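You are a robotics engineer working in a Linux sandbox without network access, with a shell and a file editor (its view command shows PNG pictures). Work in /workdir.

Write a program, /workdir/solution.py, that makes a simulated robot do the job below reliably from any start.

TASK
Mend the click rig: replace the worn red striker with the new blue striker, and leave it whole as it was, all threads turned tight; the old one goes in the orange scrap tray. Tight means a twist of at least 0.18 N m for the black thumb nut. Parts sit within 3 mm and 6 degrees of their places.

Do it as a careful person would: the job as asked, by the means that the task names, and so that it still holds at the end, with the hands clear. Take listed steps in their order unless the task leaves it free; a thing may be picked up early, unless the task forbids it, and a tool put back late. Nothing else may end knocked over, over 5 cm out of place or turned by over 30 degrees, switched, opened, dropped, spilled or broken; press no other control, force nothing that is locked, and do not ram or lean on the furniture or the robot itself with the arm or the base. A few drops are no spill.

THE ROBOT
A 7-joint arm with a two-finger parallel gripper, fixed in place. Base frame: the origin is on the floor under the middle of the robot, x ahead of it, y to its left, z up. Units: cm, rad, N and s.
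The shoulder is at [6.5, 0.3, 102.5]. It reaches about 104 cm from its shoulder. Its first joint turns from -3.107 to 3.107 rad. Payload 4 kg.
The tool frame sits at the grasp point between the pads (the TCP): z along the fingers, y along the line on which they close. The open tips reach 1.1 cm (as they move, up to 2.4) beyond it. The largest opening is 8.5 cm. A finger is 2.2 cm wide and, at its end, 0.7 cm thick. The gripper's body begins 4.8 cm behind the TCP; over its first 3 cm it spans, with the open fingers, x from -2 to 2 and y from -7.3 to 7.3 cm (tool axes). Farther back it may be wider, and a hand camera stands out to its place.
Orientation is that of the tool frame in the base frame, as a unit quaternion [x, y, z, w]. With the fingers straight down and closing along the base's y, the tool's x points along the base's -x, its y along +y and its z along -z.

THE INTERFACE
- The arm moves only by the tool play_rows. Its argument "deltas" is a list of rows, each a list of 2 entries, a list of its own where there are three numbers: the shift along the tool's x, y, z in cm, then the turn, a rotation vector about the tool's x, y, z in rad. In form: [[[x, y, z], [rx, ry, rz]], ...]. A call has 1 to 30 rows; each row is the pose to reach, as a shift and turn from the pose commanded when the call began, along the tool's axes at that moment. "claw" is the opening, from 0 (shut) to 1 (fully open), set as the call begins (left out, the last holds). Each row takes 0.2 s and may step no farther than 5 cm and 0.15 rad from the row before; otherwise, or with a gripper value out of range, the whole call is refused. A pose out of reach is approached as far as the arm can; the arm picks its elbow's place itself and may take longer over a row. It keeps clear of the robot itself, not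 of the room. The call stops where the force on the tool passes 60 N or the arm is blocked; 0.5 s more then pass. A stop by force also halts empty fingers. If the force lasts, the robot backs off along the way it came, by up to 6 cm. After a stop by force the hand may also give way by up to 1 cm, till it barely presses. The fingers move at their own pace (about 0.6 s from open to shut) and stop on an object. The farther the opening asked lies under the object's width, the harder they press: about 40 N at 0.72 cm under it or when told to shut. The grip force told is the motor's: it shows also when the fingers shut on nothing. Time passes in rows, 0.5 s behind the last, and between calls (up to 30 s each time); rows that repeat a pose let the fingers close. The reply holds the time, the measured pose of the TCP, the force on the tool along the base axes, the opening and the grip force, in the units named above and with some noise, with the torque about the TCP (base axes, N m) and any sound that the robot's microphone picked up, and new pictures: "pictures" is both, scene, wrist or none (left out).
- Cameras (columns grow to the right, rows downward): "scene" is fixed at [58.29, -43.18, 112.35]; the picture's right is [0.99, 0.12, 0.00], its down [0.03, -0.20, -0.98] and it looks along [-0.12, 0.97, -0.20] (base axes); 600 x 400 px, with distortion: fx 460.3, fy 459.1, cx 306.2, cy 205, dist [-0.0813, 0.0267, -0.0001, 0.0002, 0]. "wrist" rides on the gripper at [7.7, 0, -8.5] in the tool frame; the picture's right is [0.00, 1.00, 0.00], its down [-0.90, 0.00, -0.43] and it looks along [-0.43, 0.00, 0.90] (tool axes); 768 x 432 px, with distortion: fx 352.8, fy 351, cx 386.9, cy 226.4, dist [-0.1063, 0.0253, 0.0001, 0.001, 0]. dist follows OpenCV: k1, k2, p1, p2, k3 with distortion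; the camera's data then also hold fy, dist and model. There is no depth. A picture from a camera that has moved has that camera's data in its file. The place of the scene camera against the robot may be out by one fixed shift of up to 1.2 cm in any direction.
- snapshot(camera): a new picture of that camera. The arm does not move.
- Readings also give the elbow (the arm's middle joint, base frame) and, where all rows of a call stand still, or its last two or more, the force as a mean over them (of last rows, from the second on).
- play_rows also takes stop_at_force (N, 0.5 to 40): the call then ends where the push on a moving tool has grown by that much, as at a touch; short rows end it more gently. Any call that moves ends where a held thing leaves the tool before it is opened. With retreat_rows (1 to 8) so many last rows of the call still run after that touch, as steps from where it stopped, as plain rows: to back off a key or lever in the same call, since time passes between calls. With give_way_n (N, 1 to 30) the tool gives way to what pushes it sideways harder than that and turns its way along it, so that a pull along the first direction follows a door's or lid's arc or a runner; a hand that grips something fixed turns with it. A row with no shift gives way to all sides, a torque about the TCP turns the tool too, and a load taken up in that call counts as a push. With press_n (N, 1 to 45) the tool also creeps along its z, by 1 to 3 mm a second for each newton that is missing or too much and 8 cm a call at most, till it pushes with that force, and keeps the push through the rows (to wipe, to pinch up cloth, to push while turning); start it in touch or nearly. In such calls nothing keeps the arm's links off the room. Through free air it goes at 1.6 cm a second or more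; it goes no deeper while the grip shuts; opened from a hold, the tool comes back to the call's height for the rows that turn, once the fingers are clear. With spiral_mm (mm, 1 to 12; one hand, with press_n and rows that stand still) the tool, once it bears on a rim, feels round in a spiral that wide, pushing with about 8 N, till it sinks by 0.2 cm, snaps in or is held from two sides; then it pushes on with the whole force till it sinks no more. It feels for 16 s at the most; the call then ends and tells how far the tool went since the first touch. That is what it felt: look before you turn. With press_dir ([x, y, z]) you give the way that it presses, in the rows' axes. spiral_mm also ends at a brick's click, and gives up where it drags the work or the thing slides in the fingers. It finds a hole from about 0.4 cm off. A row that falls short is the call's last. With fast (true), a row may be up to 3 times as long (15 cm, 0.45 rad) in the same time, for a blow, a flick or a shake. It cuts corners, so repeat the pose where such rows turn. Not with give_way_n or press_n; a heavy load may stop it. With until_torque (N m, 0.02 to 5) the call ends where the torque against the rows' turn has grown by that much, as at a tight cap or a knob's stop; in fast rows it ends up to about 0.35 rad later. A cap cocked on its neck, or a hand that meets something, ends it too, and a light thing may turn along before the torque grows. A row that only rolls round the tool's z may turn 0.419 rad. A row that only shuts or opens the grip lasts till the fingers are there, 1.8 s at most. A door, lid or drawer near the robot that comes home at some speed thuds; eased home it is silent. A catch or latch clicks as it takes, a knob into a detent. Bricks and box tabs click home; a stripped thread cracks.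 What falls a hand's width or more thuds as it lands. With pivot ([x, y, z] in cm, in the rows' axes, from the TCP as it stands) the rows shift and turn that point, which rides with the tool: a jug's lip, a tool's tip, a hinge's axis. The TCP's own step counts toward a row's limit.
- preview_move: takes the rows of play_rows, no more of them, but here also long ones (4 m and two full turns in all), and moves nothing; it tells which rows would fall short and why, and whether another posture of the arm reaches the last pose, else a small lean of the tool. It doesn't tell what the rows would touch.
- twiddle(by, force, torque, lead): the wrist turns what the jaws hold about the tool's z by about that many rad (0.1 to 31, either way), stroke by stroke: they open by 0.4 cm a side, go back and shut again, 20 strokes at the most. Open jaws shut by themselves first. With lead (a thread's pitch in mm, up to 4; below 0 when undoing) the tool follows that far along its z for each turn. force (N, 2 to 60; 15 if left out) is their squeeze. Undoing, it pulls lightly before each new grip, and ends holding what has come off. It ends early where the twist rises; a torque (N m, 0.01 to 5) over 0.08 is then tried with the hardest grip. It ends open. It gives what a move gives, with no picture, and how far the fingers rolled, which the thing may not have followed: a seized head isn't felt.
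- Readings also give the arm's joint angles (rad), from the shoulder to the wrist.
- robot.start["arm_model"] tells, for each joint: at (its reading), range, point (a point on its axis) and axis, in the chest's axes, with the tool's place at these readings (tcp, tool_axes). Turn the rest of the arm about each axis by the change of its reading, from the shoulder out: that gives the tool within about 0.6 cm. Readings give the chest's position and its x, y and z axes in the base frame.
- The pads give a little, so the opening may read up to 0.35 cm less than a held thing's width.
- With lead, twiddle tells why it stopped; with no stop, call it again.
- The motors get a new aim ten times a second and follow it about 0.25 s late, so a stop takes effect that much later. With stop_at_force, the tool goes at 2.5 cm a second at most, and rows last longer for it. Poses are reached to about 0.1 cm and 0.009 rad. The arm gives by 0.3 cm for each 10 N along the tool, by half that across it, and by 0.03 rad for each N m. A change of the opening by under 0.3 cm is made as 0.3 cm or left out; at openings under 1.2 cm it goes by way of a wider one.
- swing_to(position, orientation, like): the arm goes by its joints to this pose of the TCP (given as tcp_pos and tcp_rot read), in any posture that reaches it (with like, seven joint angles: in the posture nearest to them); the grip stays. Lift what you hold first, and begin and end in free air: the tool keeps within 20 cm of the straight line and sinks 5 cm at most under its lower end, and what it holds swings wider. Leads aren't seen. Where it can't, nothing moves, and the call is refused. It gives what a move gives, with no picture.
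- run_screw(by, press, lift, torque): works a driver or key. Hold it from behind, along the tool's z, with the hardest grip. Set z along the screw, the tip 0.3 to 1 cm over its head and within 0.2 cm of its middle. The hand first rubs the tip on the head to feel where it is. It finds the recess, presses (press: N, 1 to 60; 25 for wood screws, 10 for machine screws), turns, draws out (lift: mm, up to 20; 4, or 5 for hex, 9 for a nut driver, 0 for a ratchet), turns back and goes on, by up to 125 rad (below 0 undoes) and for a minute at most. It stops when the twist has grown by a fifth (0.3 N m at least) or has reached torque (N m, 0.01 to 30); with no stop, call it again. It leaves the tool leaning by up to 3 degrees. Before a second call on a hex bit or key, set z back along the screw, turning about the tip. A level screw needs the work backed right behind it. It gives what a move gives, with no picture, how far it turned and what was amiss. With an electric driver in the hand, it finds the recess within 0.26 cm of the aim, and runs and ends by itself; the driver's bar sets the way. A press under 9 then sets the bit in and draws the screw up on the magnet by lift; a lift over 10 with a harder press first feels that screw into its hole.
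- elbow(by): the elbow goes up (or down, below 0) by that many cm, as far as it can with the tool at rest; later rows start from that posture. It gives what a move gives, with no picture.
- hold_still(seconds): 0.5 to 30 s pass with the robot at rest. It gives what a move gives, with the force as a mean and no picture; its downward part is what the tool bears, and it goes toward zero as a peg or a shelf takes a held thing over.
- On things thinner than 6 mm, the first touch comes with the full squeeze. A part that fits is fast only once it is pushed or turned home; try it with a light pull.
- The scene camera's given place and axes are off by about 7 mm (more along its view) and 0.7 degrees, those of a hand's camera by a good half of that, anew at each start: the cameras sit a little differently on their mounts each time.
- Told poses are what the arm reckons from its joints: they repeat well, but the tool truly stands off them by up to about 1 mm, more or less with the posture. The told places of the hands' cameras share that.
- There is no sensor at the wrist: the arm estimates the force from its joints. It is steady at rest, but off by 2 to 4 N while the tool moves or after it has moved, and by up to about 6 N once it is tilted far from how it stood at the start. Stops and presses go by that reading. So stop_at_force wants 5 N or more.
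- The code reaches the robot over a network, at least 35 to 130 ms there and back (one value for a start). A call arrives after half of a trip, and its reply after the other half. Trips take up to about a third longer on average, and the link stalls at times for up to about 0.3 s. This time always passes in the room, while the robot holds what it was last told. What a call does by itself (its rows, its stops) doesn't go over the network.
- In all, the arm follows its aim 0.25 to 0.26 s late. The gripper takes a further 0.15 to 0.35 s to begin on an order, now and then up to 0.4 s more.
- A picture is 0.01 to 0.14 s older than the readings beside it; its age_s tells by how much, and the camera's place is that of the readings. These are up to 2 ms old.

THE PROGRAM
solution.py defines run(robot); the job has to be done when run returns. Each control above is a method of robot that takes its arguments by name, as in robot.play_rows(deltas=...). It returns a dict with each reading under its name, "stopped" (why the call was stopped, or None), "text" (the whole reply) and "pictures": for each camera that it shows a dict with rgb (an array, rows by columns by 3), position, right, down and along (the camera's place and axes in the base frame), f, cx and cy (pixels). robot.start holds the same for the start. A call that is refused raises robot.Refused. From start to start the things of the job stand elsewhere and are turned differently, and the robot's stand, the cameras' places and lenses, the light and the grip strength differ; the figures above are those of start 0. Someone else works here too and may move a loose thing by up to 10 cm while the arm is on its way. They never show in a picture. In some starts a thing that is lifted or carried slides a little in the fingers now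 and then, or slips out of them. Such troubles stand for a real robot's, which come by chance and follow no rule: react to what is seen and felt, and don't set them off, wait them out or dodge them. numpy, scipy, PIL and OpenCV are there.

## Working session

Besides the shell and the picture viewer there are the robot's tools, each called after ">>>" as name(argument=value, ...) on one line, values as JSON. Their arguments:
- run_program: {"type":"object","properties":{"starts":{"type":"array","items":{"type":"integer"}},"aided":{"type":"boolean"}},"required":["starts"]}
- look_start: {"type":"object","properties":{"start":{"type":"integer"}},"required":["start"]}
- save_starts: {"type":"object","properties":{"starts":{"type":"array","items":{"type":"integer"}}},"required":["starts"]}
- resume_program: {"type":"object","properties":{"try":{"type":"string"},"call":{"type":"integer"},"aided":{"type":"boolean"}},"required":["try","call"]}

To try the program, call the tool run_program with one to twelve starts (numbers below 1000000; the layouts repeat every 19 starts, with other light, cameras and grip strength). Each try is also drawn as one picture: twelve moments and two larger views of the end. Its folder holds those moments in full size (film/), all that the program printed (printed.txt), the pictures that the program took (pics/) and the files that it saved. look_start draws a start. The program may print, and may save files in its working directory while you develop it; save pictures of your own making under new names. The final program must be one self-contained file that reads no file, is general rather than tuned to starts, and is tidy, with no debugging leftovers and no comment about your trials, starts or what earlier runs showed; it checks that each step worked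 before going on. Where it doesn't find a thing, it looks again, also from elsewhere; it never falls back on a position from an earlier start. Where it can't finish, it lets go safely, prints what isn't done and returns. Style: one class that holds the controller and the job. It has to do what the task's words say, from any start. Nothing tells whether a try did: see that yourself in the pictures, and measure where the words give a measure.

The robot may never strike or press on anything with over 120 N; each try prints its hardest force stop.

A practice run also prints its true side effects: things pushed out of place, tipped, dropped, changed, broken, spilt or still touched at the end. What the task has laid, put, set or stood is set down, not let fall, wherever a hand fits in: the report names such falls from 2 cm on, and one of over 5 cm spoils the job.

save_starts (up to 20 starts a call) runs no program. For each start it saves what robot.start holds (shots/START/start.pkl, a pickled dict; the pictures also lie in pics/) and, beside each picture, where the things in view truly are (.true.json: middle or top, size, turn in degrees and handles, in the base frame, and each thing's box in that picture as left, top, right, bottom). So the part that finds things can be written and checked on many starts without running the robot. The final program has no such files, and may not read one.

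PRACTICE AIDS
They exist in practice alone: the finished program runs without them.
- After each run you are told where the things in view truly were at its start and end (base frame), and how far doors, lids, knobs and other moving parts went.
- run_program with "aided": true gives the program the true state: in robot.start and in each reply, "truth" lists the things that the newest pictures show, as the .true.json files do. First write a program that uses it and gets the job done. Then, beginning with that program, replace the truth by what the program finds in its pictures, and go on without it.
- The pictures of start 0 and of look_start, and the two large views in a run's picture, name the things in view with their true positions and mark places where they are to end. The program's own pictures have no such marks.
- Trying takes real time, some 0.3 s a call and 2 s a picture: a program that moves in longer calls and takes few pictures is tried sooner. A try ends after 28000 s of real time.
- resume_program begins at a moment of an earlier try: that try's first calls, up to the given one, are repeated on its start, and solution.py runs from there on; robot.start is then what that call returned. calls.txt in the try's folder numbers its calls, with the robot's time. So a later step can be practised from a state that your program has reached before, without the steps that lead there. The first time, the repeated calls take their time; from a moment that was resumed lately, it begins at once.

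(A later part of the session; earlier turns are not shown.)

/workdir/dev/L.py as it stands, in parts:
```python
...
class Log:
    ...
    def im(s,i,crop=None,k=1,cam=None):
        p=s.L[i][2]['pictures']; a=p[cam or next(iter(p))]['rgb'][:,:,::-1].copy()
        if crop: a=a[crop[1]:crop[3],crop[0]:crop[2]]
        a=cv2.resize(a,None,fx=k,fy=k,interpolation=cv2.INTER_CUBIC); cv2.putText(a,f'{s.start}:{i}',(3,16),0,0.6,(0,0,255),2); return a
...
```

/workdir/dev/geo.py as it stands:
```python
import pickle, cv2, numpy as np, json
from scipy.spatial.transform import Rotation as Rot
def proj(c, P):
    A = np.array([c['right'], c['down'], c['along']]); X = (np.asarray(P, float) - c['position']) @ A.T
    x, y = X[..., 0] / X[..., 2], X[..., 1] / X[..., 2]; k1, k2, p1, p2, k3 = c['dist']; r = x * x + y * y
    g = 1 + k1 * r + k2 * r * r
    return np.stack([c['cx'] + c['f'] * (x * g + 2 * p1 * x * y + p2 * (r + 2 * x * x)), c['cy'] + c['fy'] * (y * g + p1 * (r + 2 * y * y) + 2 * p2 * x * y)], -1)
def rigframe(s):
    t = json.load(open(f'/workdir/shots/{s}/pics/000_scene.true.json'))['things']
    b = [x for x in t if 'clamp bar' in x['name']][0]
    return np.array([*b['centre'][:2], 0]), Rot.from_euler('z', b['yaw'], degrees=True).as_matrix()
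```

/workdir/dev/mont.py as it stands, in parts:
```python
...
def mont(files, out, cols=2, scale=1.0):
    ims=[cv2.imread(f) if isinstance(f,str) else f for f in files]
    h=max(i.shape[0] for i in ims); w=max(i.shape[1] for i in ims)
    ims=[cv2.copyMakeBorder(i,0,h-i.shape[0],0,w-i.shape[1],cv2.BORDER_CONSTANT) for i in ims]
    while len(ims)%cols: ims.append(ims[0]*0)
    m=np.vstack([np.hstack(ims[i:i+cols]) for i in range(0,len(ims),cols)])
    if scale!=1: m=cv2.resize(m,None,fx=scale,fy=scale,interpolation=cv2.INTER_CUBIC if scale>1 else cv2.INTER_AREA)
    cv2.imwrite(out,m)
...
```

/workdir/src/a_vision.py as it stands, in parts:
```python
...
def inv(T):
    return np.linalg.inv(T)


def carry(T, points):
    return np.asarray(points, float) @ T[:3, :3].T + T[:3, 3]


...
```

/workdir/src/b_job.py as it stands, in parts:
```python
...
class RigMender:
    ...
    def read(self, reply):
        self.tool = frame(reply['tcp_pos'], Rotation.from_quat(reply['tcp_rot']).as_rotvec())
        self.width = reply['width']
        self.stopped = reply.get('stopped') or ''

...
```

>>> run_program(starts=[305,312,313,314,315,317,318,319,320,321,322,340])

```text
start 305: the program ran to its end; ended at 1303 s after 328 calls; force stops 0; side effects: none; picture: runs/014_start305/film.png
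truly, at the start (base frame, cm): new blue striker middle [58.0, -43.5, 79.0], turned -90.0 degrees; blue striker middle [54.0, -23.1, 82.4], turned -90.0 degrees; orange buffer middle [54.0, -19.9, 85.5], turned -90.0 degrees; orange buffer middle [54.0, -23.1, 85.5], turned -90.0 degrees; white coil block middle [54.0, -21.5, 87.7], turned -90.0 degrees; yellow clamp bar middle [54.0, -21.5, 89.3], turned -90.0 degrees; black thumb nut middle [54.0, -12.7, 90.4], turned -90.0 degrees; black thumb nut middle [54.0, -30.3, 90.4], turned -90.0 degrees; worn red striker middle [54.0, -19.9, 82.4], turned -90.0 degrees; orange scrap tray top [58.0, 4.5, 75.4], turned -90.0 degrees; orange scrap tray middle [58.0, 4.5, 76.2], turned -90.0 degrees
truly, at the end (base frame, cm): new blue striker middle [54.0, -19.9, 82.4], turned -90.0 degrees; blue striker middle [54.0, -23.1, 82.4], turned -90.0 degrees; orange buffer middle [54.0, -19.9, 85.5], turned -68.0 degrees; orange buffer middle [54.0, -23.1, 85.5], turned -90.0 degrees; white coil block middle [54.0, -21.5, 87.7], turned -90.0 degrees; yellow clamp bar middle [54.0, -21.5, 89.3], turned -90.0 degrees; black thumb nut middle [54.0, -12.7, 90.4], turned 80.0 degrees; black thumb nut middle [54.0, -30.3, 90.4], turned 66.0 degrees; worn red striker middle [57.4, 5.5, 76.2], turned 46.0 degrees; orange scrap tray top [58.0, 4.5, 75.4], turned -90.0 degrees; right mouse button middle [55.7, -19.7, 78.9], turned to -0.0 degrees (shut 0.0, open 1.0); left mouse button middle [55.7, -23.3, 78.9], turned to -0.0 degrees (shut 0.0, open 1.0); finished mouse middle [58.4, -21.5, 78.1], turned -90.0 degrees; white palm cover middle [62.2, -21.5, 78.6], turned -90.0 degrees; orange scrap tray middle [58.0, 4.5, 76.2],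 turned -90.0 degrees; leaflet middle [81.3, -30.0, 88.3], turned -99.0 degrees
truly, parts that move: left mouse button turns from 0 (shut) to 1 (open) degrees: -0 at the start, -0 to -0 on the way, -0 at the end; right mouse button turns from 0 (shut) to 1 (open) degrees: -0 at the start, -0 to -0 on the way, -0 at the end; yellow speed button slides from 0 (shut) to 1 (open) mm: -0 at the start, -0 to -0 on the way, -0 at the end; yellow thumb button slides from 0 (shut) to 1 (open) mm: -0 at the start, -0 to -0 on the way, -0 at the end; scroll wheel turns from 0 (shut) to 360 (open) degrees: -0 at the start, -0 to -0 on the way, -0 at the end
the rig is mended and the worn striker lies in the tray

start 312: the program ran to its end; ended at 361 s after 107 calls; force stops 0; side effects: none; picture: runs/014_start312/film.png
truly, at the start (base frame, cm): new blue striker middle [71.8, 17.3, 79.0], turned -45.0 degrees; blue striker middle [54.5, 28.9, 82.4], turned -45.0 degrees; orange buffer middle [52.3, 31.2, 85.5], turned -45.0 degrees; orange buffer middle [54.5, 28.9, 85.5], turned -45.0 degrees; white coil block middle [53.4, 30.1, 87.7], turned -45.0 degrees; yellow clamp bar middle [53.4, 30.1, 89.3], turned -45.0 degrees; black thumb nut middle [47.2, 36.3, 90.4], turned -45.0 degrees; black thumb nut middle [59.6, 23.8, 90.4], turned -45.0 degrees; worn red striker middle [52.3, 31.2, 82.4], turned -45.0 degrees
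truly, at the end (base frame, cm): new blue striker middle [71.8, 17.3, 79.0], turned -45.0 degrees; blue striker middle [54.5, 28.9, 82.4], turned -45.0 degrees; orange buffer middle [52.3, 31.2, 85.5], turned -45.0 degrees; orange buffer middle [54.5, 28.9, 85.5], turned -45.0 degrees; white coil block middle [53.4, 30.1, 87.7], turned -45.0 degrees; yellow clamp bar middle [53.4, 30.1, 89.3], turned -45.0 degrees; black thumb nut middle [60.7, 12.5, 75.8], turned 97.0 degrees; black thumb nut middle [59.6, 23.8, 90.4], turned -45.0 degrees; worn red striker middle [52.3, 31.2, 82.4], turned -45.0 degrees; scroll wheel middle [54.0, 30.7, 78.6], turned to -0.0 degrees (shut 0.0, open 360.0); right mouse button middle [53.3, 32.5, 78.9], turned to -0.0 degrees (shut 0.0, open 1.0); left mouse button middle [55.9, 30.0, 78.9], turned to -0.0 degrees (shut 0.0, open 1.0); finished mouse middle [56.5, 33.1, 78.1], turned -45.0 degrees; white palm cover middle [59.2, 35.9, 78.6], turned -45.0 degrees; orange scrap tray middle [37.8, 51.3, 76.2], turned -45.0 degrees
truly, parts that move: left mouse button turns from 0 (shut) to 1 (open) degrees: -0 at the start, -0 to -0 on the way, -0 at the end; scroll wheel turns from 0 (shut) to 360 (open) degrees: -0 at the start, -0 to -0 on the way, -0 at the end; right mouse button turns from 0 (shut) to 1 (open) degrees: -0 at the start, -0 to -0 on the way, -0 at the end; yellow speed button slides from 0 (shut) to 1 (open) mm: -0 at the start, -0 to -0 on the way, -0 at the end; yellow thumb button slides from 0 (shut) to 1 (open) mm: -0 at the start, -0 to -0 on the way, -0 at the end
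trying again: the left thumb nut slipped out of the fingers
trying again: the left thumb nut is no longer where it was seen
trying again: the left thumb nut is no longer where it was seen
trying again: the left thumb nut is no longer where it was seen
trying again: the left thumb nut is no longer where it was seen
trying again: the left thumb nut is no longer where it was seen
stopped: the same step went wrong again and again. Not done: take off the left thumb nut; take off the right thumb nut; take off the clamp bar; take off the coil block; tell the worn striker from the good one; take off the buffer; lay the worn striker in the tray; put on the new striker; put on the buffer; put on the coil block; put on the clamp bar; tighten the left thumb nut; tighten the right thumb nut

start 313: the program ran to its end; ended at 1298 s after 328 calls; force stops 0; side effects: none; picture: runs/014_start313/film.png
truly, at the start (base frame, cm): new blue striker middle [71.8, 17.3, 79.0], turned -45.0 degrees; blue striker middle [54.5, 28.9, 82.4], turned -45.0 degrees; orange buffer middle [52.3, 31.2, 85.5], turned -45.0 degrees; orange buffer middle [54.5, 28.9, 85.5], turned -45.0 degrees; white coil block middle [53.4, 30.1, 87.7], turned -45.0 degrees; yellow clamp bar middle [53.4, 30.1, 89.3], turned -45.0 degrees; black thumb nut middle [47.2, 36.3, 90.4], turned -45.0 degrees; black thumb nut middle [59.6, 23.8, 90.4], turned -45.0 degrees; worn red striker middle [52.3, 31.2, 82.4], turned -45.0 degrees; orange scrap tray top [37.8, 51.3, 75.4], turned -45.0 degrees
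truly, at the end (base frame, cm): new blue striker middle [52.3, 31.2, 82.4], turned -45.0 degrees; blue striker middle [54.5, 28.9, 82.4], turned -45.0 degrees; orange buffer middle [52.3, 31.2, 85.5], turned -45.0 degrees; orange buffer middle [54.5, 28.9, 85.5], turned -45.0 degrees; white coil block middle [53.5, 30.0, 87.7], turned -45.0 degrees; yellow clamp bar middle [53.4, 30.0, 89.3], turned -45.0 degrees; black thumb nut middle [47.2, 36.3, 90.4], turned 123.0 degrees; black thumb nut middle [59.6, 23.8, 90.4], turned 115.0 degrees; worn red striker middle [37.3, 51.4, 76.2], turned 90.0 degrees; orange scrap tray top [37.9, 51.3, 75.4], turned -45.0 degrees; left mouse button middle [55.9, 30.0, 78.9], turned to -0.0 degrees (shut 0.0, open 1.0); right mouse button middle [53.3, 32.5, 78.9], turned to -0.0 degrees (shut 0.0, open 1.0); finished mouse middle [56.5, 33.1, 78.1], turned -45.0 degrees; white palm cover middle [59.2, 35.9, 78.6], turned -45.0 degrees; orange scrap tray middle [37.9, 51.3, 76.2], turned -45.0 degrees; leaflet middle [65.4, 55.0, 88.3], turned -48.0 degrees
truly, parts that move: left mouse button turns from 0 (shut) to 1 (open) degrees: -0 at the start, -0 to -0 on the way, -0 at the end; yellow speed button slides from 0 (shut) to 1 (open) mm: -0 at the start, -0 to -0 on the way, -0 at the end; right mouse button turns from 0 (shut) to 1 (open) degrees: -0 at the start, -0 to -0 on the way, -0 at the end; yellow thumb button slides from 0 (shut) to 1 (open) mm: -0 at the start, -0 to -0 on the way, -0 at the end; scroll wheel turns from 0 (shut) to 360 (open) degrees: -0 at the start, -0 to -0 on the way, -0 at the end
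the rig is mended and the worn striker lies in the tray

start 314: the program ran to its end; ended at 1328 s after 336 calls; force stops 0; side effects: none; picture: runs/014_start314/film.png
truly, at the start (base frame, cm): new blue striker middle [64.7, 31.5, 79.0], turned -45.0 degrees; blue striker middle [47.4, 43.1, 82.4], turned -45.0 degrees; orange buffer middle [45.2, 45.3, 85.5], turned -45.0 degrees; orange buffer middle [47.4, 43.1, 85.5], turned -45.0 degrees; white coil block middle [46.3, 44.2, 87.7], turned -45.0 degrees; yellow clamp bar middle [46.3, 44.2, 89.3], turned -45.0 degrees; black thumb nut middle [40.1, 50.4, 90.4], turned -45.0 degrees; black thumb nut middle [52.5, 38.0, 90.4], turned -45.0 degrees; worn red striker middle [45.2, 45.3, 82.4], turned -45.0 degrees; orange scrap tray top [34.6, 58.5, 75.4], turned -125.0 degrees; right mouse button middle [46.2, 46.7, 78.9], turned to -0.0 degrees (shut 0.0, open 1.0); left mouse button middle [48.8, 44.1, 78.9], turned to -0.0 degrees (shut 0.0, open 1.0)
truly, at the end (base frame, cm): new blue striker middle [45.2, 45.3, 82.4], turned -56.0 degrees; blue striker middle [47.4, 43.1, 82.4], turned -45.0 degrees; white coil block middle [46.3, 44.2, 87.7], turned -45.0 degrees; yellow clamp bar middle [46.4, 44.2, 89.3], turned -45.0 degrees; black thumb nut middle [40.1, 50.4, 90.4], turned 119.0 degrees; black thumb nut middle [52.5, 38.0, 90.4], turned 134.0 degrees; worn red striker middle [33.3, 58.6, 76.2], turned 114.0 degrees; orange scrap tray top [34.6, 58.5, 75.4], turned -125.0 degrees; left mouse button middle [48.8, 44.1, 78.9], turned to -0.0 degrees (shut 0.0, open 1.0); right mouse button middle [46.2, 46.7, 78.9], turned to -0.0 degrees (shut 0.0, open 1.0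); yellow speed button middle [48.7, 46.6, 79.6], slid to -0.0 (shut 0.0, open 0.1); finished mouse middle [49.4, 47.3, 78.1], turned -45.0 degrees; white palm cover middle [52.1, 50.0, 78.6], turned -45.0 degrees; orange scrap tray middle [34.6, 58.5, 76.2], turned -125.0 degrees; leaflet middle [62.8, 70.2, 88.3], turned -33.0 degrees
truly, parts that move: right mouse button turns from 0 (shut) to 1 (open) degrees: -0 at the start, -0 to -0 on the way, -0 at the end; left mouse button turns from 0 (shut) to 1 (open) degrees: -0 at the start, -0 to -0 on the way, -0 at the end; yellow speed button slides from 0 (shut) to 1 (open) mm: -0 at the start, -0 to -0 on the way, -0 at the end; yellow thumb button slides from 0 (shut) to 1 (open) mm: -0 at the start, -0 to -0 on the way, -0 at the end; scroll wheel turns from 0 (shut) to 360 (open) degrees: -0 at the start, -0 to -0 on the way, -0 at the end
the rig is mended and the worn striker lies in the tray

start 315: the program ran to its end; ended at 1302 s after 328 calls; force stops 0; side effects: none; picture: runs/014_start315/film.png
truly, at the start (base frame, cm): new blue striker middle [71.8, 17.3, 79.0], turned -45.0 degrees; blue striker middle [54.5, 28.9, 82.4], turned -45.0 degrees; orange buffer middle [52.3, 31.2, 85.5], turned -45.0 degrees; orange buffer middle [54.5, 28.9, 85.5], turned -45.0 degrees; white coil block middle [53.4, 30.1, 87.7], turned -45.0 degrees; yellow clamp bar middle [53.4, 30.1, 89.3], turned -45.0 degrees; black thumb nut middle [47.2, 36.3, 90.4], turned -45.0 degrees; black thumb nut middle [59.6, 23.8, 90.4], turned -45.0 degrees; worn red striker middle [52.3, 31.2, 82.4], turned -45.0 degrees; orange scrap tray top [37.8, 51.3, 75.4], turned -45.0 degrees; right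 mouse button middle [53.3, 32.5, 78.9], turned to -0.0 degrees (shut 0.0, open 1.0); left mouse button middle [55.9, 30.0, 78.9], turned to -0.0 degrees (shut 0.0, open 1.0)
truly, at the end (base frame, cm): new blue striker middle [52.3, 31.2, 82.4], turned -45.0 degrees; blue striker middle [54.5, 28.9, 82.4], turned -45.0 degrees; orange buffer middle [52.3, 31.1, 85.5], turned -45.0 degrees; orange buffer middle [54.5, 28.9, 85.5], turned -45.0 degrees; white coil block middle [53.5, 30.1, 87.7], turned -45.0 degrees; yellow clamp bar middle [53.4, 30.0, 89.3], turned -45.0 degrees; black thumb nut middle [47.2, 36.3, 90.4], turned 129.0 degrees; black thumb nut middle [59.6, 23.8, 90.4], turned 121.0 degrees; worn red striker middle [36.8, 51.5, 76.2], turned -94.0 degrees; orange scrap tray top [37.8, 51.3, 75.4], turned -45.0 degrees; left mouse button middle [55.9, 30.0, 78.9], turned to -0.0 degrees (shut 0.0, open 1.0); right mouse button middle [53.3, 32.5, 78.9], turned to -0.0 degrees (shut 0.0, open 1.0); finished mouse middle [56.5, 33.1, 78.1], turned -45.0 degrees; white palm cover middle [59.2, 35.9, 78.6], turned -45.0 degrees; orange scrap tray middle [37.8, 51.3, 76.2], turned -45.0 degrees; leaflet middle [68.3, 54.8, 88.3], turned -51.0 degrees
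truly, parts that move: right mouse button turns from 0 (shut) to 1 (open) degrees: -0 at the start, -0 to -0 on the way, -0 at the end; left mouse button turns from 0 (shut) to 1 (open) degrees: -0 at the start, -0 to -0 on the way, -0 at the end; yellow speed button slides from 0 (shut) to 1 (open) mm: -0 at the start, -0 to -0 on the way, -0 at the end; yellow thumb button slides from 0 (shut) to 1 (open) mm: -0 at the start, -0 to -0 on the way, -0 at the end; scroll wheel turns from 0 (shut) to 360 (open) degrees: -0 at the start, -0 to -0 on the way, -0 at the end
the rig is mended and the worn striker lies in the tray

start 317: the program ran to its end; ended at 1308 s after 331 calls; force stops 0; side effects: none; picture: runs/014_start317/film.png
truly, at the start (base frame, cm): new blue striker middle [71.8, 17.3, 79.0], turned -45.0 degrees; blue striker middle [54.5, 28.9, 82.4], turned -45.0 degrees; orange buffer middle [52.3, 31.2, 85.5], turned -45.0 degrees; orange buffer middle [54.5, 28.9, 85.5], turned -45.0 degrees; white coil block middle [53.4, 30.1, 87.7], turned -45.0 degrees; yellow clamp bar middle [53.4, 30.1, 89.3], turned -45.0 degrees; black thumb nut middle [47.2, 36.3, 90.4], turned -45.0 degrees; black thumb nut middle [59.6, 23.8, 90.4], turned -45.0 degrees; worn red striker middle [52.3, 31.2, 82.4], turned -45.0 degrees; orange scrap tray top [37.8, 51.3, 75.4], turned -45.0 degrees
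truly, at the end (base frame, cm): new blue striker middle [52.3, 31.2, 82.4], turned -45.0 degrees; blue striker middle [54.5, 28.9, 82.4], turned -45.0 degrees; orange buffer middle [52.3, 31.2, 85.5], turned -45.0 degrees; orange buffer middle [54.5, 28.9, 85.5], turned -45.0 degrees; white coil block middle [53.4, 30.0, 87.7], turned -45.0 degrees; yellow clamp bar middle [53.5, 30.0, 89.3], turned -45.0 degrees; black thumb nut middle [47.2, 36.3, 90.4], turned 124.0 degrees; black thumb nut middle [59.6, 23.8, 90.4], turned 129.0 degrees; worn red striker middle [36.7, 51.0, 76.2], turned -90.0 degrees; orange scrap tray top [37.8, 51.3, 75.4], turned -45.0 degrees; right mouse button middle [53.3, 32.5, 78.9], turned to -0.0 degrees (shut 0.0, open 1.0); left mouse button middle [55.9, 30.0, 78.9], turned to -0.0 degrees (shut 0.0, open 1.0); finished mouse middle [56.5, 33.1, 78.1], turned -45.0 degrees; white palm cover middle [59.2, 35.9, 78.6], turned -45.0 degrees; orange scrap tray middle [37.8, 51.3, 76.2], turned -45.0 degrees; leaflet middle [67.1, 53.6, 88.3], turned -42.0 degrees
truly, parts that move: left mouse button turns from 0 (shut) to 1 (open) degrees: -0 at the start, -0 to -0 on the way, -0 at the end; right mouse button turns from 0 (shut) to 1 (open) degrees: -0 at the start, -0 to -0 on the way, -0 at the end; yellow speed button slides from 0 (shut) to 1 (open) mm: -0 at the start, -0 to -0 on the way, -0 at the end; yellow thumb button slides from 0 (shut) to 1 (open) mm: -0 at the start, -0 to -0 on the way, -0 at the end; scroll wheel turns from 0 (shut) to 360 (open) degrees: -0 at the start, -0 to -0 on the way, -0 at the end
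the rig is mended and the worn striker lies in the tray

start 318: the program ran to its end; ended at 1298 s after 328 calls; force stops 0; side effects: none; picture: runs/014_start318/film.png
truly, at the start (base frame, cm): new blue striker middle [58.0, -33.5, 79.0], turned -90.0 degrees; blue striker middle [54.0, -13.1, 82.4], turned -90.0 degrees; white coil block middle [54.0, -11.5, 87.7], turned -90.0 degrees; yellow clamp bar middle [54.0, -11.5, 89.3], turned -90.0 degrees; black thumb nut middle [54.0, -2.7, 90.4], turned -90.0 degrees; black thumb nut middle [54.0, -20.3, 90.4], turned -90.0 degrees; worn red striker middle [54.0, -9.9, 82.4], turned -90.0 degrees; orange scrap tray top [53.4, 6.3, 75.4], turned -17.0 degrees; orange scrap tray middle [53.4, 6.3, 76.2], turned -17.0 degrees
truly, at the end (base frame, cm): new blue striker middle [54.0, -9.9, 82.4], turned -90.0 degrees; blue striker middle [54.0, -13.1, 82.4], turned -90.0 degrees; white coil block middle [54.1, -11.6, 87.7], turned -90.0 degrees; yellow clamp bar middle [54.0, -11.6, 89.3], turned -90.0 degrees; black thumb nut middle [54.0, -2.7, 90.4], turned 80.0 degrees; black thumb nut middle [54.0, -20.3, 90.4], turned 59.0 degrees; worn red striker middle [53.5, 7.6, 76.2], turned 27.0 degrees; orange scrap tray top [53.4, 6.3, 75.4], turned -16.0 degrees; right mouse button middle [55.7, -9.7, 78.9], turned to -0.0 degrees (shut 0.0, open 1.0); left mouse button middle [55.7, -13.3, 78.9], turned to -0.0 degrees (shut 0.0, open 1.0); finished mouse middle [58.3, -11.5, 78.1], turned -90.0 degrees; white palm cover middle [62.2, -11.5, 78.6], turned -90.0 degrees; orange scrap tray middle [53.4, 6.3, 76.2], turned -16.0 degrees
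truly, parts that move: left mouse button turns from 0 (shut) to 1 (open) degrees: -0 at the start, -0 to -0 on the way, -0 at the end; right mouse button turns from 0 (shut) to 1 (open) degrees: -0 at the start, -0 to -0 on the way, -0 at the end; yellow speed button slides from 0 (shut) to 1 (open) mm: -0 at the start, -0 to -0 on the way, -0 at the end; yellow thumb button slides from 0 (shut) to 1 (open) mm: -0 at the start, -0 to -0 on the way, -0 at the end; scroll wheel turns from 0 (shut) to 360 (open) degrees: -0 at the start, -0 to -0 on the way, -0 at the end
the rig is mended and the worn striker lies in the tray

start 319: the program ran to its end; ended at 811 s after 287 calls; force stops 0; side effects: none; picture: runs/014_start319/film.png
truly, at the start (base frame, cm): new blue striker middle [71.8, 17.3, 79.0], turned -45.0 degrees; blue striker middle [54.5, 28.9, 82.4], turned -45.0 degrees; orange buffer middle [52.3, 31.2, 85.5], turned -45.0 degrees; orange buffer middle [54.5, 28.9, 85.5], turned -45.0 degrees; white coil block middle [53.4, 30.1, 87.7], turned -45.0 degrees; yellow clamp bar middle [53.4, 30.1, 89.3], turned -45.0 degrees; black thumb nut middle [47.2, 36.3, 90.4], turned -45.0 degrees; black thumb nut middle [59.6, 23.8, 90.4], turned -45.0 degrees; worn red striker middle [52.3, 31.2, 82.4], turned -45.0 degrees; orange scrap tray top [37.8, 51.3, 75.4], turned -45.0 degrees
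truly, at the end (base frame, cm): new blue striker middle [52.3, 31.1, 82.4], turned -45.0 degrees; blue striker middle [54.5, 28.9, 82.4], turned -45.0 degrees; orange buffer middle [21.8, 32.4, 75.7], turned -73.0 degrees; orange buffer middle [54.5, 28.9, 85.5], turned -45.0 degrees; white coil block middle [45.3, 21.9, 76.3], turned -45.0 degrees; yellow clamp bar middle [40.3, 17.0, 75.3], turned -45.0 degrees; black thumb nut middle [58.0, 9.2, 75.8], turned 131.0 degrees; worn red striker middle [36.7, 51.2, 76.2], turned -90.0 degrees; orange scrap tray top [37.9, 51.3, 75.4], turned -45.0 degrees; scroll wheel middle [54.0, 30.7, 78.6], turned to -0.0 degrees (shut 0.0, open 360.0); left mouse button middle [55.9, 30.0, 78.9], turned to -0.0 degrees (shut 0.0, open 1.0); right mouse button middle [53.3, 32.5, 78.9], turned to -0.0 degrees (shut 0.0, open 1.0); yellow speed button middle [55.8, 32.4, 79.6], slid to -0.0 (shut 0.0, open 0.1); yellow thumb button middle [57.8, 30.1, 78.4], slid to -0.0 (shut 0.0, open 0.1); frosted light guide middle [57.2, 33.9, 79.0], turned -45.0 degrees; finished mouse middle [56.5, 33.1, 78.1], turned -45.0 degrees
truly, parts that move: scroll wheel turns from 0 (shut) to 360 (open) degrees: -0 at the start, -0 to -0 on the way, -0 at the end; left mouse button turns from 0 (shut) to 1 (open) degrees: -0 at the start, -0 to -0 on the way, -0 at the end; right mouse button turns from 0 (shut) to 1 (open) degrees: -0 at the start, -0 to -0 on the way, -0 at the end; yellow speed button slides from 0 (shut) to 1 (open) mm: -0 at the start, -0 to -0 on the way, -0 at the end; yellow thumb button slides from 0 (shut) to 1 (open) mm: -0 at the start, -0 to -0 on the way, -0 at the end
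trying again: the clamp bar slipped out of the fingers
trying again: the buffer is no longer where it was seen
stopped: the buffer is nowhere to be seen. Not done: put on the buffer; put on the coil block; put on the clamp bar; tighten the left thumb nut; tighten the right thumb nut

start 320: the program ran to its end; ended at 1329 s after 335 calls; force stops 0; side effects: none; picture: runs/014_start320/film.png
truly, at the start (base frame, cm): new blue striker middle [20.8, -75.3, 79.0], turned -135.0 degrees; blue striker middle [32.4, -58.1, 82.4], turned -135.0 degrees; orange buffer middle [34.7, -55.8, 85.5], turned -135.0 degrees; orange buffer middle [32.4, -58.1, 85.5], turned -135.0 degrees; white coil block middle [33.6, -56.9, 87.7], turned -135.0 degrees; yellow clamp bar middle [33.6, -56.9, 89.3], turned -135.0 degrees; black thumb nut middle [39.8, -50.7, 90.4], turned -135.0 degrees; black thumb nut middle [27.4, -63.2, 90.4], turned -135.0 degrees; worn red striker middle [34.7, -55.8, 82.4], turned -135.0 degrees; orange scrap tray top [54.8, -41.4, 75.4], turned -135.0 degrees
truly, at the end (base frame, cm): new blue striker middle [34.7, -55.8, 82.4], turned 176.0 degrees; blue striker middle [32.4, -58.1, 82.4], turned -135.0 degrees; orange buffer middle [34.7, -55.8, 85.5], turned -137.0 degrees; orange buffer middle [32.4, -58.1, 85.5], turned -135.0 degrees; white coil block middle [33.6, -57.0, 87.7], turned -135.0 degrees; yellow clamp bar middle [33.6, -57.0, 89.3], turned -135.0 degrees; black thumb nut middle [39.8, -50.7, 90.4], turned 31.0 degrees; black thumb nut middle [27.4, -63.2, 90.4], turned 34.0 degrees; worn red striker middle [54.9, -40.5, 76.2], turned 1.0 degrees; orange scrap tray top [54.8, -41.4, 75.4],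 turned -135.0 degrees; left mouse button middle [33.5, -59.4, 78.9], turned to -0.0 degrees (shut 0.0, open 1.0); right mouse button middle [36.1, -56.8, 78.9], turned to -0.0 degrees (shut 0.0, open 1.0); finished mouse middle [36.7, -60.0, 78.1], turned -135.0 degrees; white palm cover middle [39.4, -62.7, 78.6], turned -135.0 degrees; orange scrap tray middle [54.8, -41.4, 76.2], turned -135.0 degrees
truly, parts that move: left mouse button turns from 0 (shut) to 1 (open) degrees: -0 at the start, -0 to -0 on the way, -0 at the end; yellow speed button slides from 0 (shut) to 1 (open) mm: -0 at the start, -0 to -0 on the way, -0 at the end; right mouse button turns from 0 (shut) to 1 (open) degrees: -0 at the start, -0 to -0 on the way, -0 at the end; yellow thumb button slides from 0 (shut) to 1 (open) mm: -0 at the start, -0 to -0 on the way, -0 at the end; scroll wheel turns from 0 (shut) to 360 (open) degrees: -0 at the start, -0 to -0 on the way, -0 at the end
the rig is mended and the worn striker lies in the tray

start 321: the program ran to its end; ended at 1314 s after 332 calls; force stops 0; side effects: none; picture: runs/014_start321/film.png
truly, at the start (base frame, cm): new blue striker middle [82.4, 13.8, 79.0], turned -45.0 degrees; blue striker middle [65.1, 25.4, 82.4], turned -45.0 degrees; orange buffer middle [62.9, 27.6, 85.5], turned -45.0 degrees; orange buffer middle [65.1, 25.4, 85.5], turned -45.0 degrees; white coil block middle [64.0, 26.5, 87.7], turned -45.0 degrees; yellow clamp bar middle [64.0, 26.5, 89.3], turned -45.0 degrees; black thumb nut middle [57.8, 32.7, 90.4], turned -45.0 degrees; black thumb nut middle [70.2, 20.3, 90.4], turned -45.0 degrees; worn red striker middle [62.9, 27.6, 82.4], turned -45.0 degrees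; orange scrap tray top [48.4, 47.7, 75.4], turned -45.0 degrees
truly, at the end (base frame, cm): new blue striker middle [62.9, 27.6, 82.4], turned -89.0 degrees; blue striker middle [65.1, 25.4, 82.4], turned -45.0 degrees; orange buffer middle [62.9, 27.6, 85.5], turned -45.0 degrees; orange buffer middle [65.1, 25.4, 85.5], turned -45.0 degrees; white coil block middle [64.1, 26.5, 87.7], turned -45.0 degrees; yellow clamp bar middle [64.1, 26.5, 89.3], turned -45.0 degrees; black thumb nut middle [57.8, 32.7, 90.4], turned 125.0 degrees; black thumb nut middle [70.2, 20.3, 90.4], turned 124.0 degrees; worn red striker middle [47.6, 47.9, 76.2], turned 90.0 degrees; orange scrap tray top [48.5, 47.8, 75.4], turned -45.0 degrees; left mouse button middle [66.5, 26.4, 78.9], turned to -0.0 degrees (shut 0.0, open 1.0); right mouse button middle [63.9, 29.0, 78.9], turned to -0.0 degrees (shut 0.0, open 1.0); finished mouse middle [67.1, 29.6, 78.1], turned -45.0 degrees; white palm cover middle [69.8, 32.3, 78.6], turned -45.0 degrees; orange scrap tray middle [48.5, 47.8, 76.2], turned -45.0 degrees
truly, parts that move: left mouse button turns from 0 (shut) to 1 (open) degrees: -0 at the start, -0 to -0 on the way, -0 at the end; yellow speed button slides from 0 (shut) to 1 (open) mm: -0 at the start, -0 to -0 on the way, -0 at the end; right mouse button turns from 0 (shut) to 1 (open) degrees: -0 at the start, -0 to -0 on the way, -0 at the end; yellow thumb button slides from 0 (shut) to 1 (open) mm: -0 at the start, -0 to -0 on the way, -0 at the end; scroll wheel turns from 0 (shut) to 360 (open) degrees: -0 at the start, -0 to -0 on the way, -0 at the end
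the rig is mended and the worn striker lies in the tray

start 322: the program ran to its end; ended at 1368 s after 361 calls; force stops 0; side effects: none; picture: runs/014_start322/film.png
truly, at the start (base frame, cm): new blue striker middle [48.5, 63.0, 79.0], turned 0.0 degrees; blue striker middle [28.1, 59.0, 82.4], turned 0.0 degrees; orange buffer middle [24.9, 59.0, 85.5], turned 0.0 degrees; orange buffer middle [28.1, 59.0, 85.5], turned 0.0 degrees; white coil block middle [26.5, 59.0, 87.7], turned 0.0 degrees; yellow clamp bar middle [26.5, 59.0, 89.3], turned 0.0 degrees; black thumb nut middle [17.7, 59.0, 90.4], turned 0.0 degrees; black thumb nut middle [35.3, 59.0, 90.4], turned 0.0 degrees; worn red striker middle [24.9, 59.0, 82.4], turned 0.0 degrees; orange scrap tray top [0.5, 63.0, 75.4], turned 0.0 degrees; orange scrap tray middle [0.5, 63.0, 76.2], turned 0.0 degrees
truly, at the end (base frame, cm): new blue striker middle [24.9, 59.0, 82.4], turned 15.0 degrees; blue striker middle [28.1, 59.0, 82.4], turned 0.0 degrees; orange buffer middle [24.9, 59.0, 85.5], turned 0.0 degrees; orange buffer middle [28.1, 59.0, 85.5], turned 0.0 degrees; white coil block middle [26.5, 59.1, 87.7], turned 0.0 degrees; yellow clamp bar middle [26.5, 59.0, 89.3], turned 0.0 degrees; black thumb nut middle [17.7, 59.0, 90.4], turned 165.0 degrees; black thumb nut middle [35.3, 59.0, 90.4], turned 168.0 degrees; worn red striker middle [1.0, 62.6, 76.2], turned 45.0 degrees; orange scrap tray top [0.5, 63.0, 75.4], turned 0.0 degrees; left mouse button middle [28.3, 60.7, 78.9], turned to -0.0 degrees (shut 0.0, open 1.0); right mouse button middle [24.7, 60.7, 78.9], turned to -0.0 degrees (shut 0.0, open 1.0); finished mouse middle [26.5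, 63.3, 78.1], turned 0.0 degrees; white palm cover middle [26.5, 67.2, 78.6], turned 0.0 degrees; orange scrap tray middle [0.5, 63.0, 76.2], turned 0.0 degrees; leaflet middle [29.9, 88.9, 88.3], turned -1.0 degrees
truly, parts that move: right mouse button turns from 0 (shut) to 1 (open) degrees: -0 at the start, -0 to -0 on the way, -0 at the end; left mouse button turns from 0 (shut) to 1 (open) degrees: -0 at the start, -0 to -0 on the way, -0 at the end; yellow speed button slides from 0 (shut) to 1 (open) mm: -0 at the start, -0 to -0 on the way, -0 at the end; yellow thumb button slides from 0 (shut) to 1 (open) mm: -0 at the start, -0 to -0 on the way, -0 at the end; scroll wheel turns from 0 (shut) to 360 (open) degrees: -0 at the start, -0 to -0 on the way, -0 at the end
the rig is mended and the worn striker lies in the tray

start 340: the program ran to its end; ended at 1310 s after 328 calls; force stops 0; side effects: none; picture: runs/014_start340/film.png
truly, at the start (base frame, cm): new blue striker middle [82.4, 13.8, 79.0], turned -45.0 degrees; blue striker middle [65.1, 25.4, 82.4], turned -45.0 degrees; orange buffer middle [62.9, 27.6, 85.5], turned -45.0 degrees; orange buffer middle [65.1, 25.4, 85.5], turned -45.0 degrees; white coil block middle [64.0, 26.5, 87.7], turned -45.0 degrees; yellow clamp bar middle [64.0, 26.5, 89.3], turned -45.0 degrees; black thumb nut middle [57.8, 32.7, 90.4], turned -45.0 degrees; black thumb nut middle [70.2, 20.3, 90.4], turned -45.0 degrees; worn red striker middle [62.9, 27.6, 82.4], turned -45.0 degrees; orange scrap tray top [48.4, 47.7, 75.4], turned -45.0 degrees
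truly, at the end (base frame, cm): new blue striker middle [62.8, 27.7, 82.4], turned 53.0 degrees; blue striker middle [65.1, 25.4, 82.4], turned -45.0 degrees; orange buffer middle [62.8, 27.7, 85.5], turned -24.0 degrees; orange buffer middle [65.1, 25.4, 85.5], turned -45.0 degrees; white coil block middle [64.0, 26.5, 87.7], turned -45.0 degrees; yellow clamp bar middle [64.1, 26.5, 89.3], turned -45.0 degrees; black thumb nut middle [57.8, 32.7, 90.4], turned 116.0 degrees; black thumb nut middle [70.2, 20.3, 90.4], turned 128.0 degrees; worn red striker middle [47.4, 48.7, 76.2], turned 88.0 degrees; orange scrap tray top [48.5, 47.7, 75.4], turned -45.0 degrees; left mouse button middle [66.5, 26.4, 78.9], turned to -0.0 degrees (shut 0.0, open 1.0); right mouse button middle [63.9, 29.0, 78.9], turned to -0.0 degrees (shut 0.0, open 1.0); finished mouse middle [67.1, 29.6, 78.1], turned -45.0 degrees; white palm cover middle [69.8, 32.3, 78.6], turned -45.0 degrees; orange scrap tray middle [48.5, 47.7, 76.2], turned -45.0 degrees
truly, parts that move: left mouse button turns from 0 (shut) to 1 (open) degrees: -0 at the start, -0 to -0 on the way, -0 at the end; yellow speed button slides from 0 (shut) to 1 (open) mm: -0 at the start, -0 to -0 on the way, -0 at the end; right mouse button turns from 0 (shut) to 1 (open) degrees: -0 at the start, -0 to -0 on the way, -0 at the end; yellow thumb button slides from 0 (shut) to 1 (open) mm: -0 at the start, -0 to -0 on the way, -0 at the end; scroll wheel turns from 0 (shut) to 360 (open) degrees: -0 at the start, -0 to -0 on the way, -0 at the end
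the rig is mended and the worn striker lies in the tray
```

```bash
cd /workdir; grep -B8 -A42 "nut slipped" runs/014_start312/trace.txt | cut -c1-170 | head -56; echo ......; grep -B9 -A3 "bar slipped" runs/014_start319/trace.txt | cut -c1-170;  sed -n '/=== step 6/,/=== step 7/p' runs/014_start319/trace.txt | grep -E "match|TOUCH"; sed -n '/=== step 9/,$p' runs/014_start319/trace.txt | grep -vE "hold_|play_" | cut -c1-120 | head -70
```

```text
[47] play_ t=280.1 [-8.88 -0.   21.41] y-79.3 w=2.8 Fz=-1.4 stop_at_force=20.00 
--- park left thumb nut
[48] play_ t=280.9 [-8.84 -0.   22.76] y-79.3 w=2.8 Fz=-0.5  
[49] swing t=293.0 [ 17.98 -11.53  22.7 ] y0.3 w=2.8 Fz=1.0  
[50] hold_ t=294.2 [ 17.98 -11.53  22.68] y0.4 w=2.8 Fz=1.1 seconds=0.50 
[51] snap wrist
[52] swing t=295.1 [ 17.98 -11.53  22.68] y0.4 w=2.8 Fz=1.1  
[53] play_ t=296.7 [ 17.96 -11.51  14.06] y0.4 w=0.0 Fz=1.4  heard: thud | stopped in row 5: the held thing left the tool; the commanded pose is now the measured one
!!! park: the left thumb nut slipped out of the fingers
--- regroup 
[54] play_ t=298.3 [ 17.97 -11.51  14.03] y0.4 w=3.4 Fz=1.4 claw=0.40 
[55] play_ t=300.1 [ 17.99 -11.5   16.03] y0.4 w=3.4 Fz=-1.6 stop_at_force=20.00 
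--- find left thumb nut
[56] play_ t=301.4 [ 17.98 -11.56  22.75] y0.3 w=3.4 Fz=0.9  
[57] swing t=302.4 [ 20.03 -11.52  23.89] y0.3 w=3.4 Fz=1.8  
[58] hold_ t=303.5 [ 20.03 -11.53  24.  ] y0.4 w=3.4 Fz=1.7 seconds=0.50 
[59] snap wrist
      fit m0.00 n0
    match left thumb nut None
      fit m0.88 n35
    match left thumb nut [17.65 -7.24  0.  ] y0.4 
--- pick left thumb nut
[60] play_ t=305.0 [ 20.03 -11.53  23.99] y-0.3 w=4.4 Fz=1.3 claw=0.52 
[61] swing t=306.1 [17.67 -7.18 22.62] y-0.2 w=4.4 Fz=1.2  
[62] play_ t=308.8 [17.64 -7.21  6.25] y-0.3 w=4.4 Fz=2.3  
[63] snap wrist
      fit m0.41 n28
    match left thumb nut None
      fit m0.41 n28
    match left thumb nut None
      fit m0.24 n9
    match left thumb nut None
      fit m0.08 n6
    match left thumb nut None
      fit m0.15 n12
    match left thumb nut None
!!! pick: the left thumb nut is no longer where it was seen
--- regroup 
[64] play_ t=310.0 [17.64 -7.22  6.27] y-0.2 w=4.4 Fz=2.2 claw=0.52 
[65] play_ t=311.6 [17.71 -7.23  8.23] y-0.2 w=4.4 Fz=-1.3 stop_at_force=20.00 
--- find left thumb nut
[66] play_ t=313.3 [17.65 -7.26 22.76] y-0.2 w=4.4 Fz=0.6  
[67] swing t=314.3 [19.67 -7.21 24.  ] y-0.3 w=4.4 Fz=1.3  
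[68] hold_ t=315.4 [19.64 -7.21 24.02] y-0.2 w=4.4 Fz=1.4 seconds=0.50 
[69] snap wrist
      fit m0.95 n38
    match left thumb nut [17.65 -7.21  0.  ] y0.4 
--- pick left thumb nut
[70] play_ t=316.5 [19.65 -7.22 24.  ] y-0.3 w=4.4 Fz=1.4 claw=0.52 
[71] swing t=317.6 [17.65 -7.21 22.65] y-0.2 w=4.4 Fz=1.1  
[72] play_ t=320.2 [17.66 -7.2   6.24] y-0.3 w=4.4 Fz=1.6  
......
[89] swing t=553.9 [ 2.04  0.01 22.7 ] y0.1 w=3.96 Fz=-0.5  
[90] play_ t=554.8 [ 1.97 -0.06 21.08] y0.1 w=3.96 Fz=-0.9  
[91] snap wrist
      fit m0.99 n210
    match clamp bar [ 0.01  0.   13.96] y-0.0 
[92] play_ t=555.9 [ 2.02 -0.03 20.21] y0.1 w=3.96 Fz=-0.1  
[93] play_ t=558.8 [ 2.   -0.01 16.49] y0.1 w=3.96 Fz=0.1 stop_at_force=10.00 
[94] play_ t=559.9 [ 1.99 -0.01 16.52] y0.1 w=2.4 Fz=-0.1 claw=0.00 
[95] play_ t=562.5 [ 2.04 -0.04 19.66] y0.1 w=0.0 Fz=0.3 stop_at_force=20.00 stopped in row 11: the held thing left the tool; the commanded pose is now the measured one
!!! pick: the clamp bar slipped out of the fingers
--- regroup 
[96] play_ t=563.6 [ 2.04 -0.04 19.67] y0.1 w=3.39 Fz=0.2 claw=0.40 
[97] play_ t=565.1 [ 2.01 -0.02 21.64] y0.1 w=3.39 Fz=-0.4 stop_at_force=20.00 
    match buffer [-1.6  -0.01  9.84] y-0.0 
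    match buffer [-1.59  0.02  9.78] y-0.0 
[167] play_ t=657.1 [-18.01 -14.92   2.63] y-0.0 w=1.59 Fz=0.8 stop_at_force=6.00 stopped in row 10 TOUCH
=== step 9 put_on buffer call 220
--- find buffer
[222] swing t=742.5 [-16.02 -15.03  24.01] y-0.0 w=3.45 Fz=-0.2  
[224] snap wrist
      fit m1.00 n32
    match buffer [-18.   -15.01   0.  ] y-0.0 
--- pick buffer
[226] swing t=745.4 [-17.99 -15.03  22.7 ] y-0.0 w=3.45 Fz=0.3  
[228] snap wrist
      fit m0.00 n0
    match buffer None
!!! pick: the buffer is no longer where it was seen
--- regroup 
--- find buffer
[232] swing t=752.9 [-15.98 -14.99  24.  ] y-0.0 w=3.45 Fz=-0.5  
[234] snap wrist
      fit m0.00 n0
    match buffer None
      fit m0.38 n12
    match buffer None
[235] swing t=755.6 [ -9.01 -20.04  29.07] y-0.0 w=3.45 Fz=-0.5  
[238] snap wrist
      fit m0.00 n0
    match buffer None
      fit m0.44 n14
    match buffer None
      fit m0.00 n0
    match buffer None
      fit m0.00 n0
    match buffer None
[239] swing t=760.3 [-24.04 -17.01  28.97] y-0.0 w=8.52 Fz=-0.3  
[242] snap wrist
      fit m0.00 n0
    match buffer None
      fit m0.34 n11
    match buffer None
[243] swing t=764.2 [ -7.94 -16.97  28.97] y-0.0 w=8.52 Fz=-0.8  
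[246] snap wrist
      fit m0.00 n0
    match buffer None
      fit m0.47 n15
    match buffer None
      fit m0.00 n0
    match buffer None
      fit m0.00 n0
    match buffer None
[247] swing t=768.4 [-24.04  -5.96  28.95] y-0.0 w=8.52 Fz=-0.3  
[250] snap wrist
      fit m0.00 n0
    match buffer None
      fit m0.41 n13
    match buffer None
[251] swing t=772.0 [-7.96 -6.04 28.99] y-0.0 w=8.52 Fz=1.1  
[254] snap wrist
      fit m0.00 n0
    match buffer None
      fit m0.38 n10
    match buffer None
      fit m0.00 n0
    match buffer None
      fit m0.00 n0
    match buffer None
[255] swing t=776.7 [-23.98   6.02  29.  ] y-0.0 w=8.52 Fz=0.0  
[258] snap wrist
      fit m0.00 n0
    match buffer None
      fit m0.41 n13
    match buffer None
[259] swing t=780.4 [-7.98  6.   29.  ] y-0.0 w=8.52 Fz=-0.6  
[262] snap wrist
```

```bash
cd /workdir && cat > dev/t1.py <<'EOF'
exec(open('/workdir/dev/L.py').read())
a=Log('014_start312'); b=Log('014_start319')
mont([a.im(59),a.im(63),b.im(234),b.im(242)],'/workdir/v/a.png',2)
print(carry(inv(b.true),(21.8,32.4,75.7)),carry(inv(a.true),(60.7, 12.5, 75.8)))
EOF
python3 dev/t1.py
```

```text
[-23.97 -20.72   0.7 ] [17.61 -7.28  0.8 ]
```

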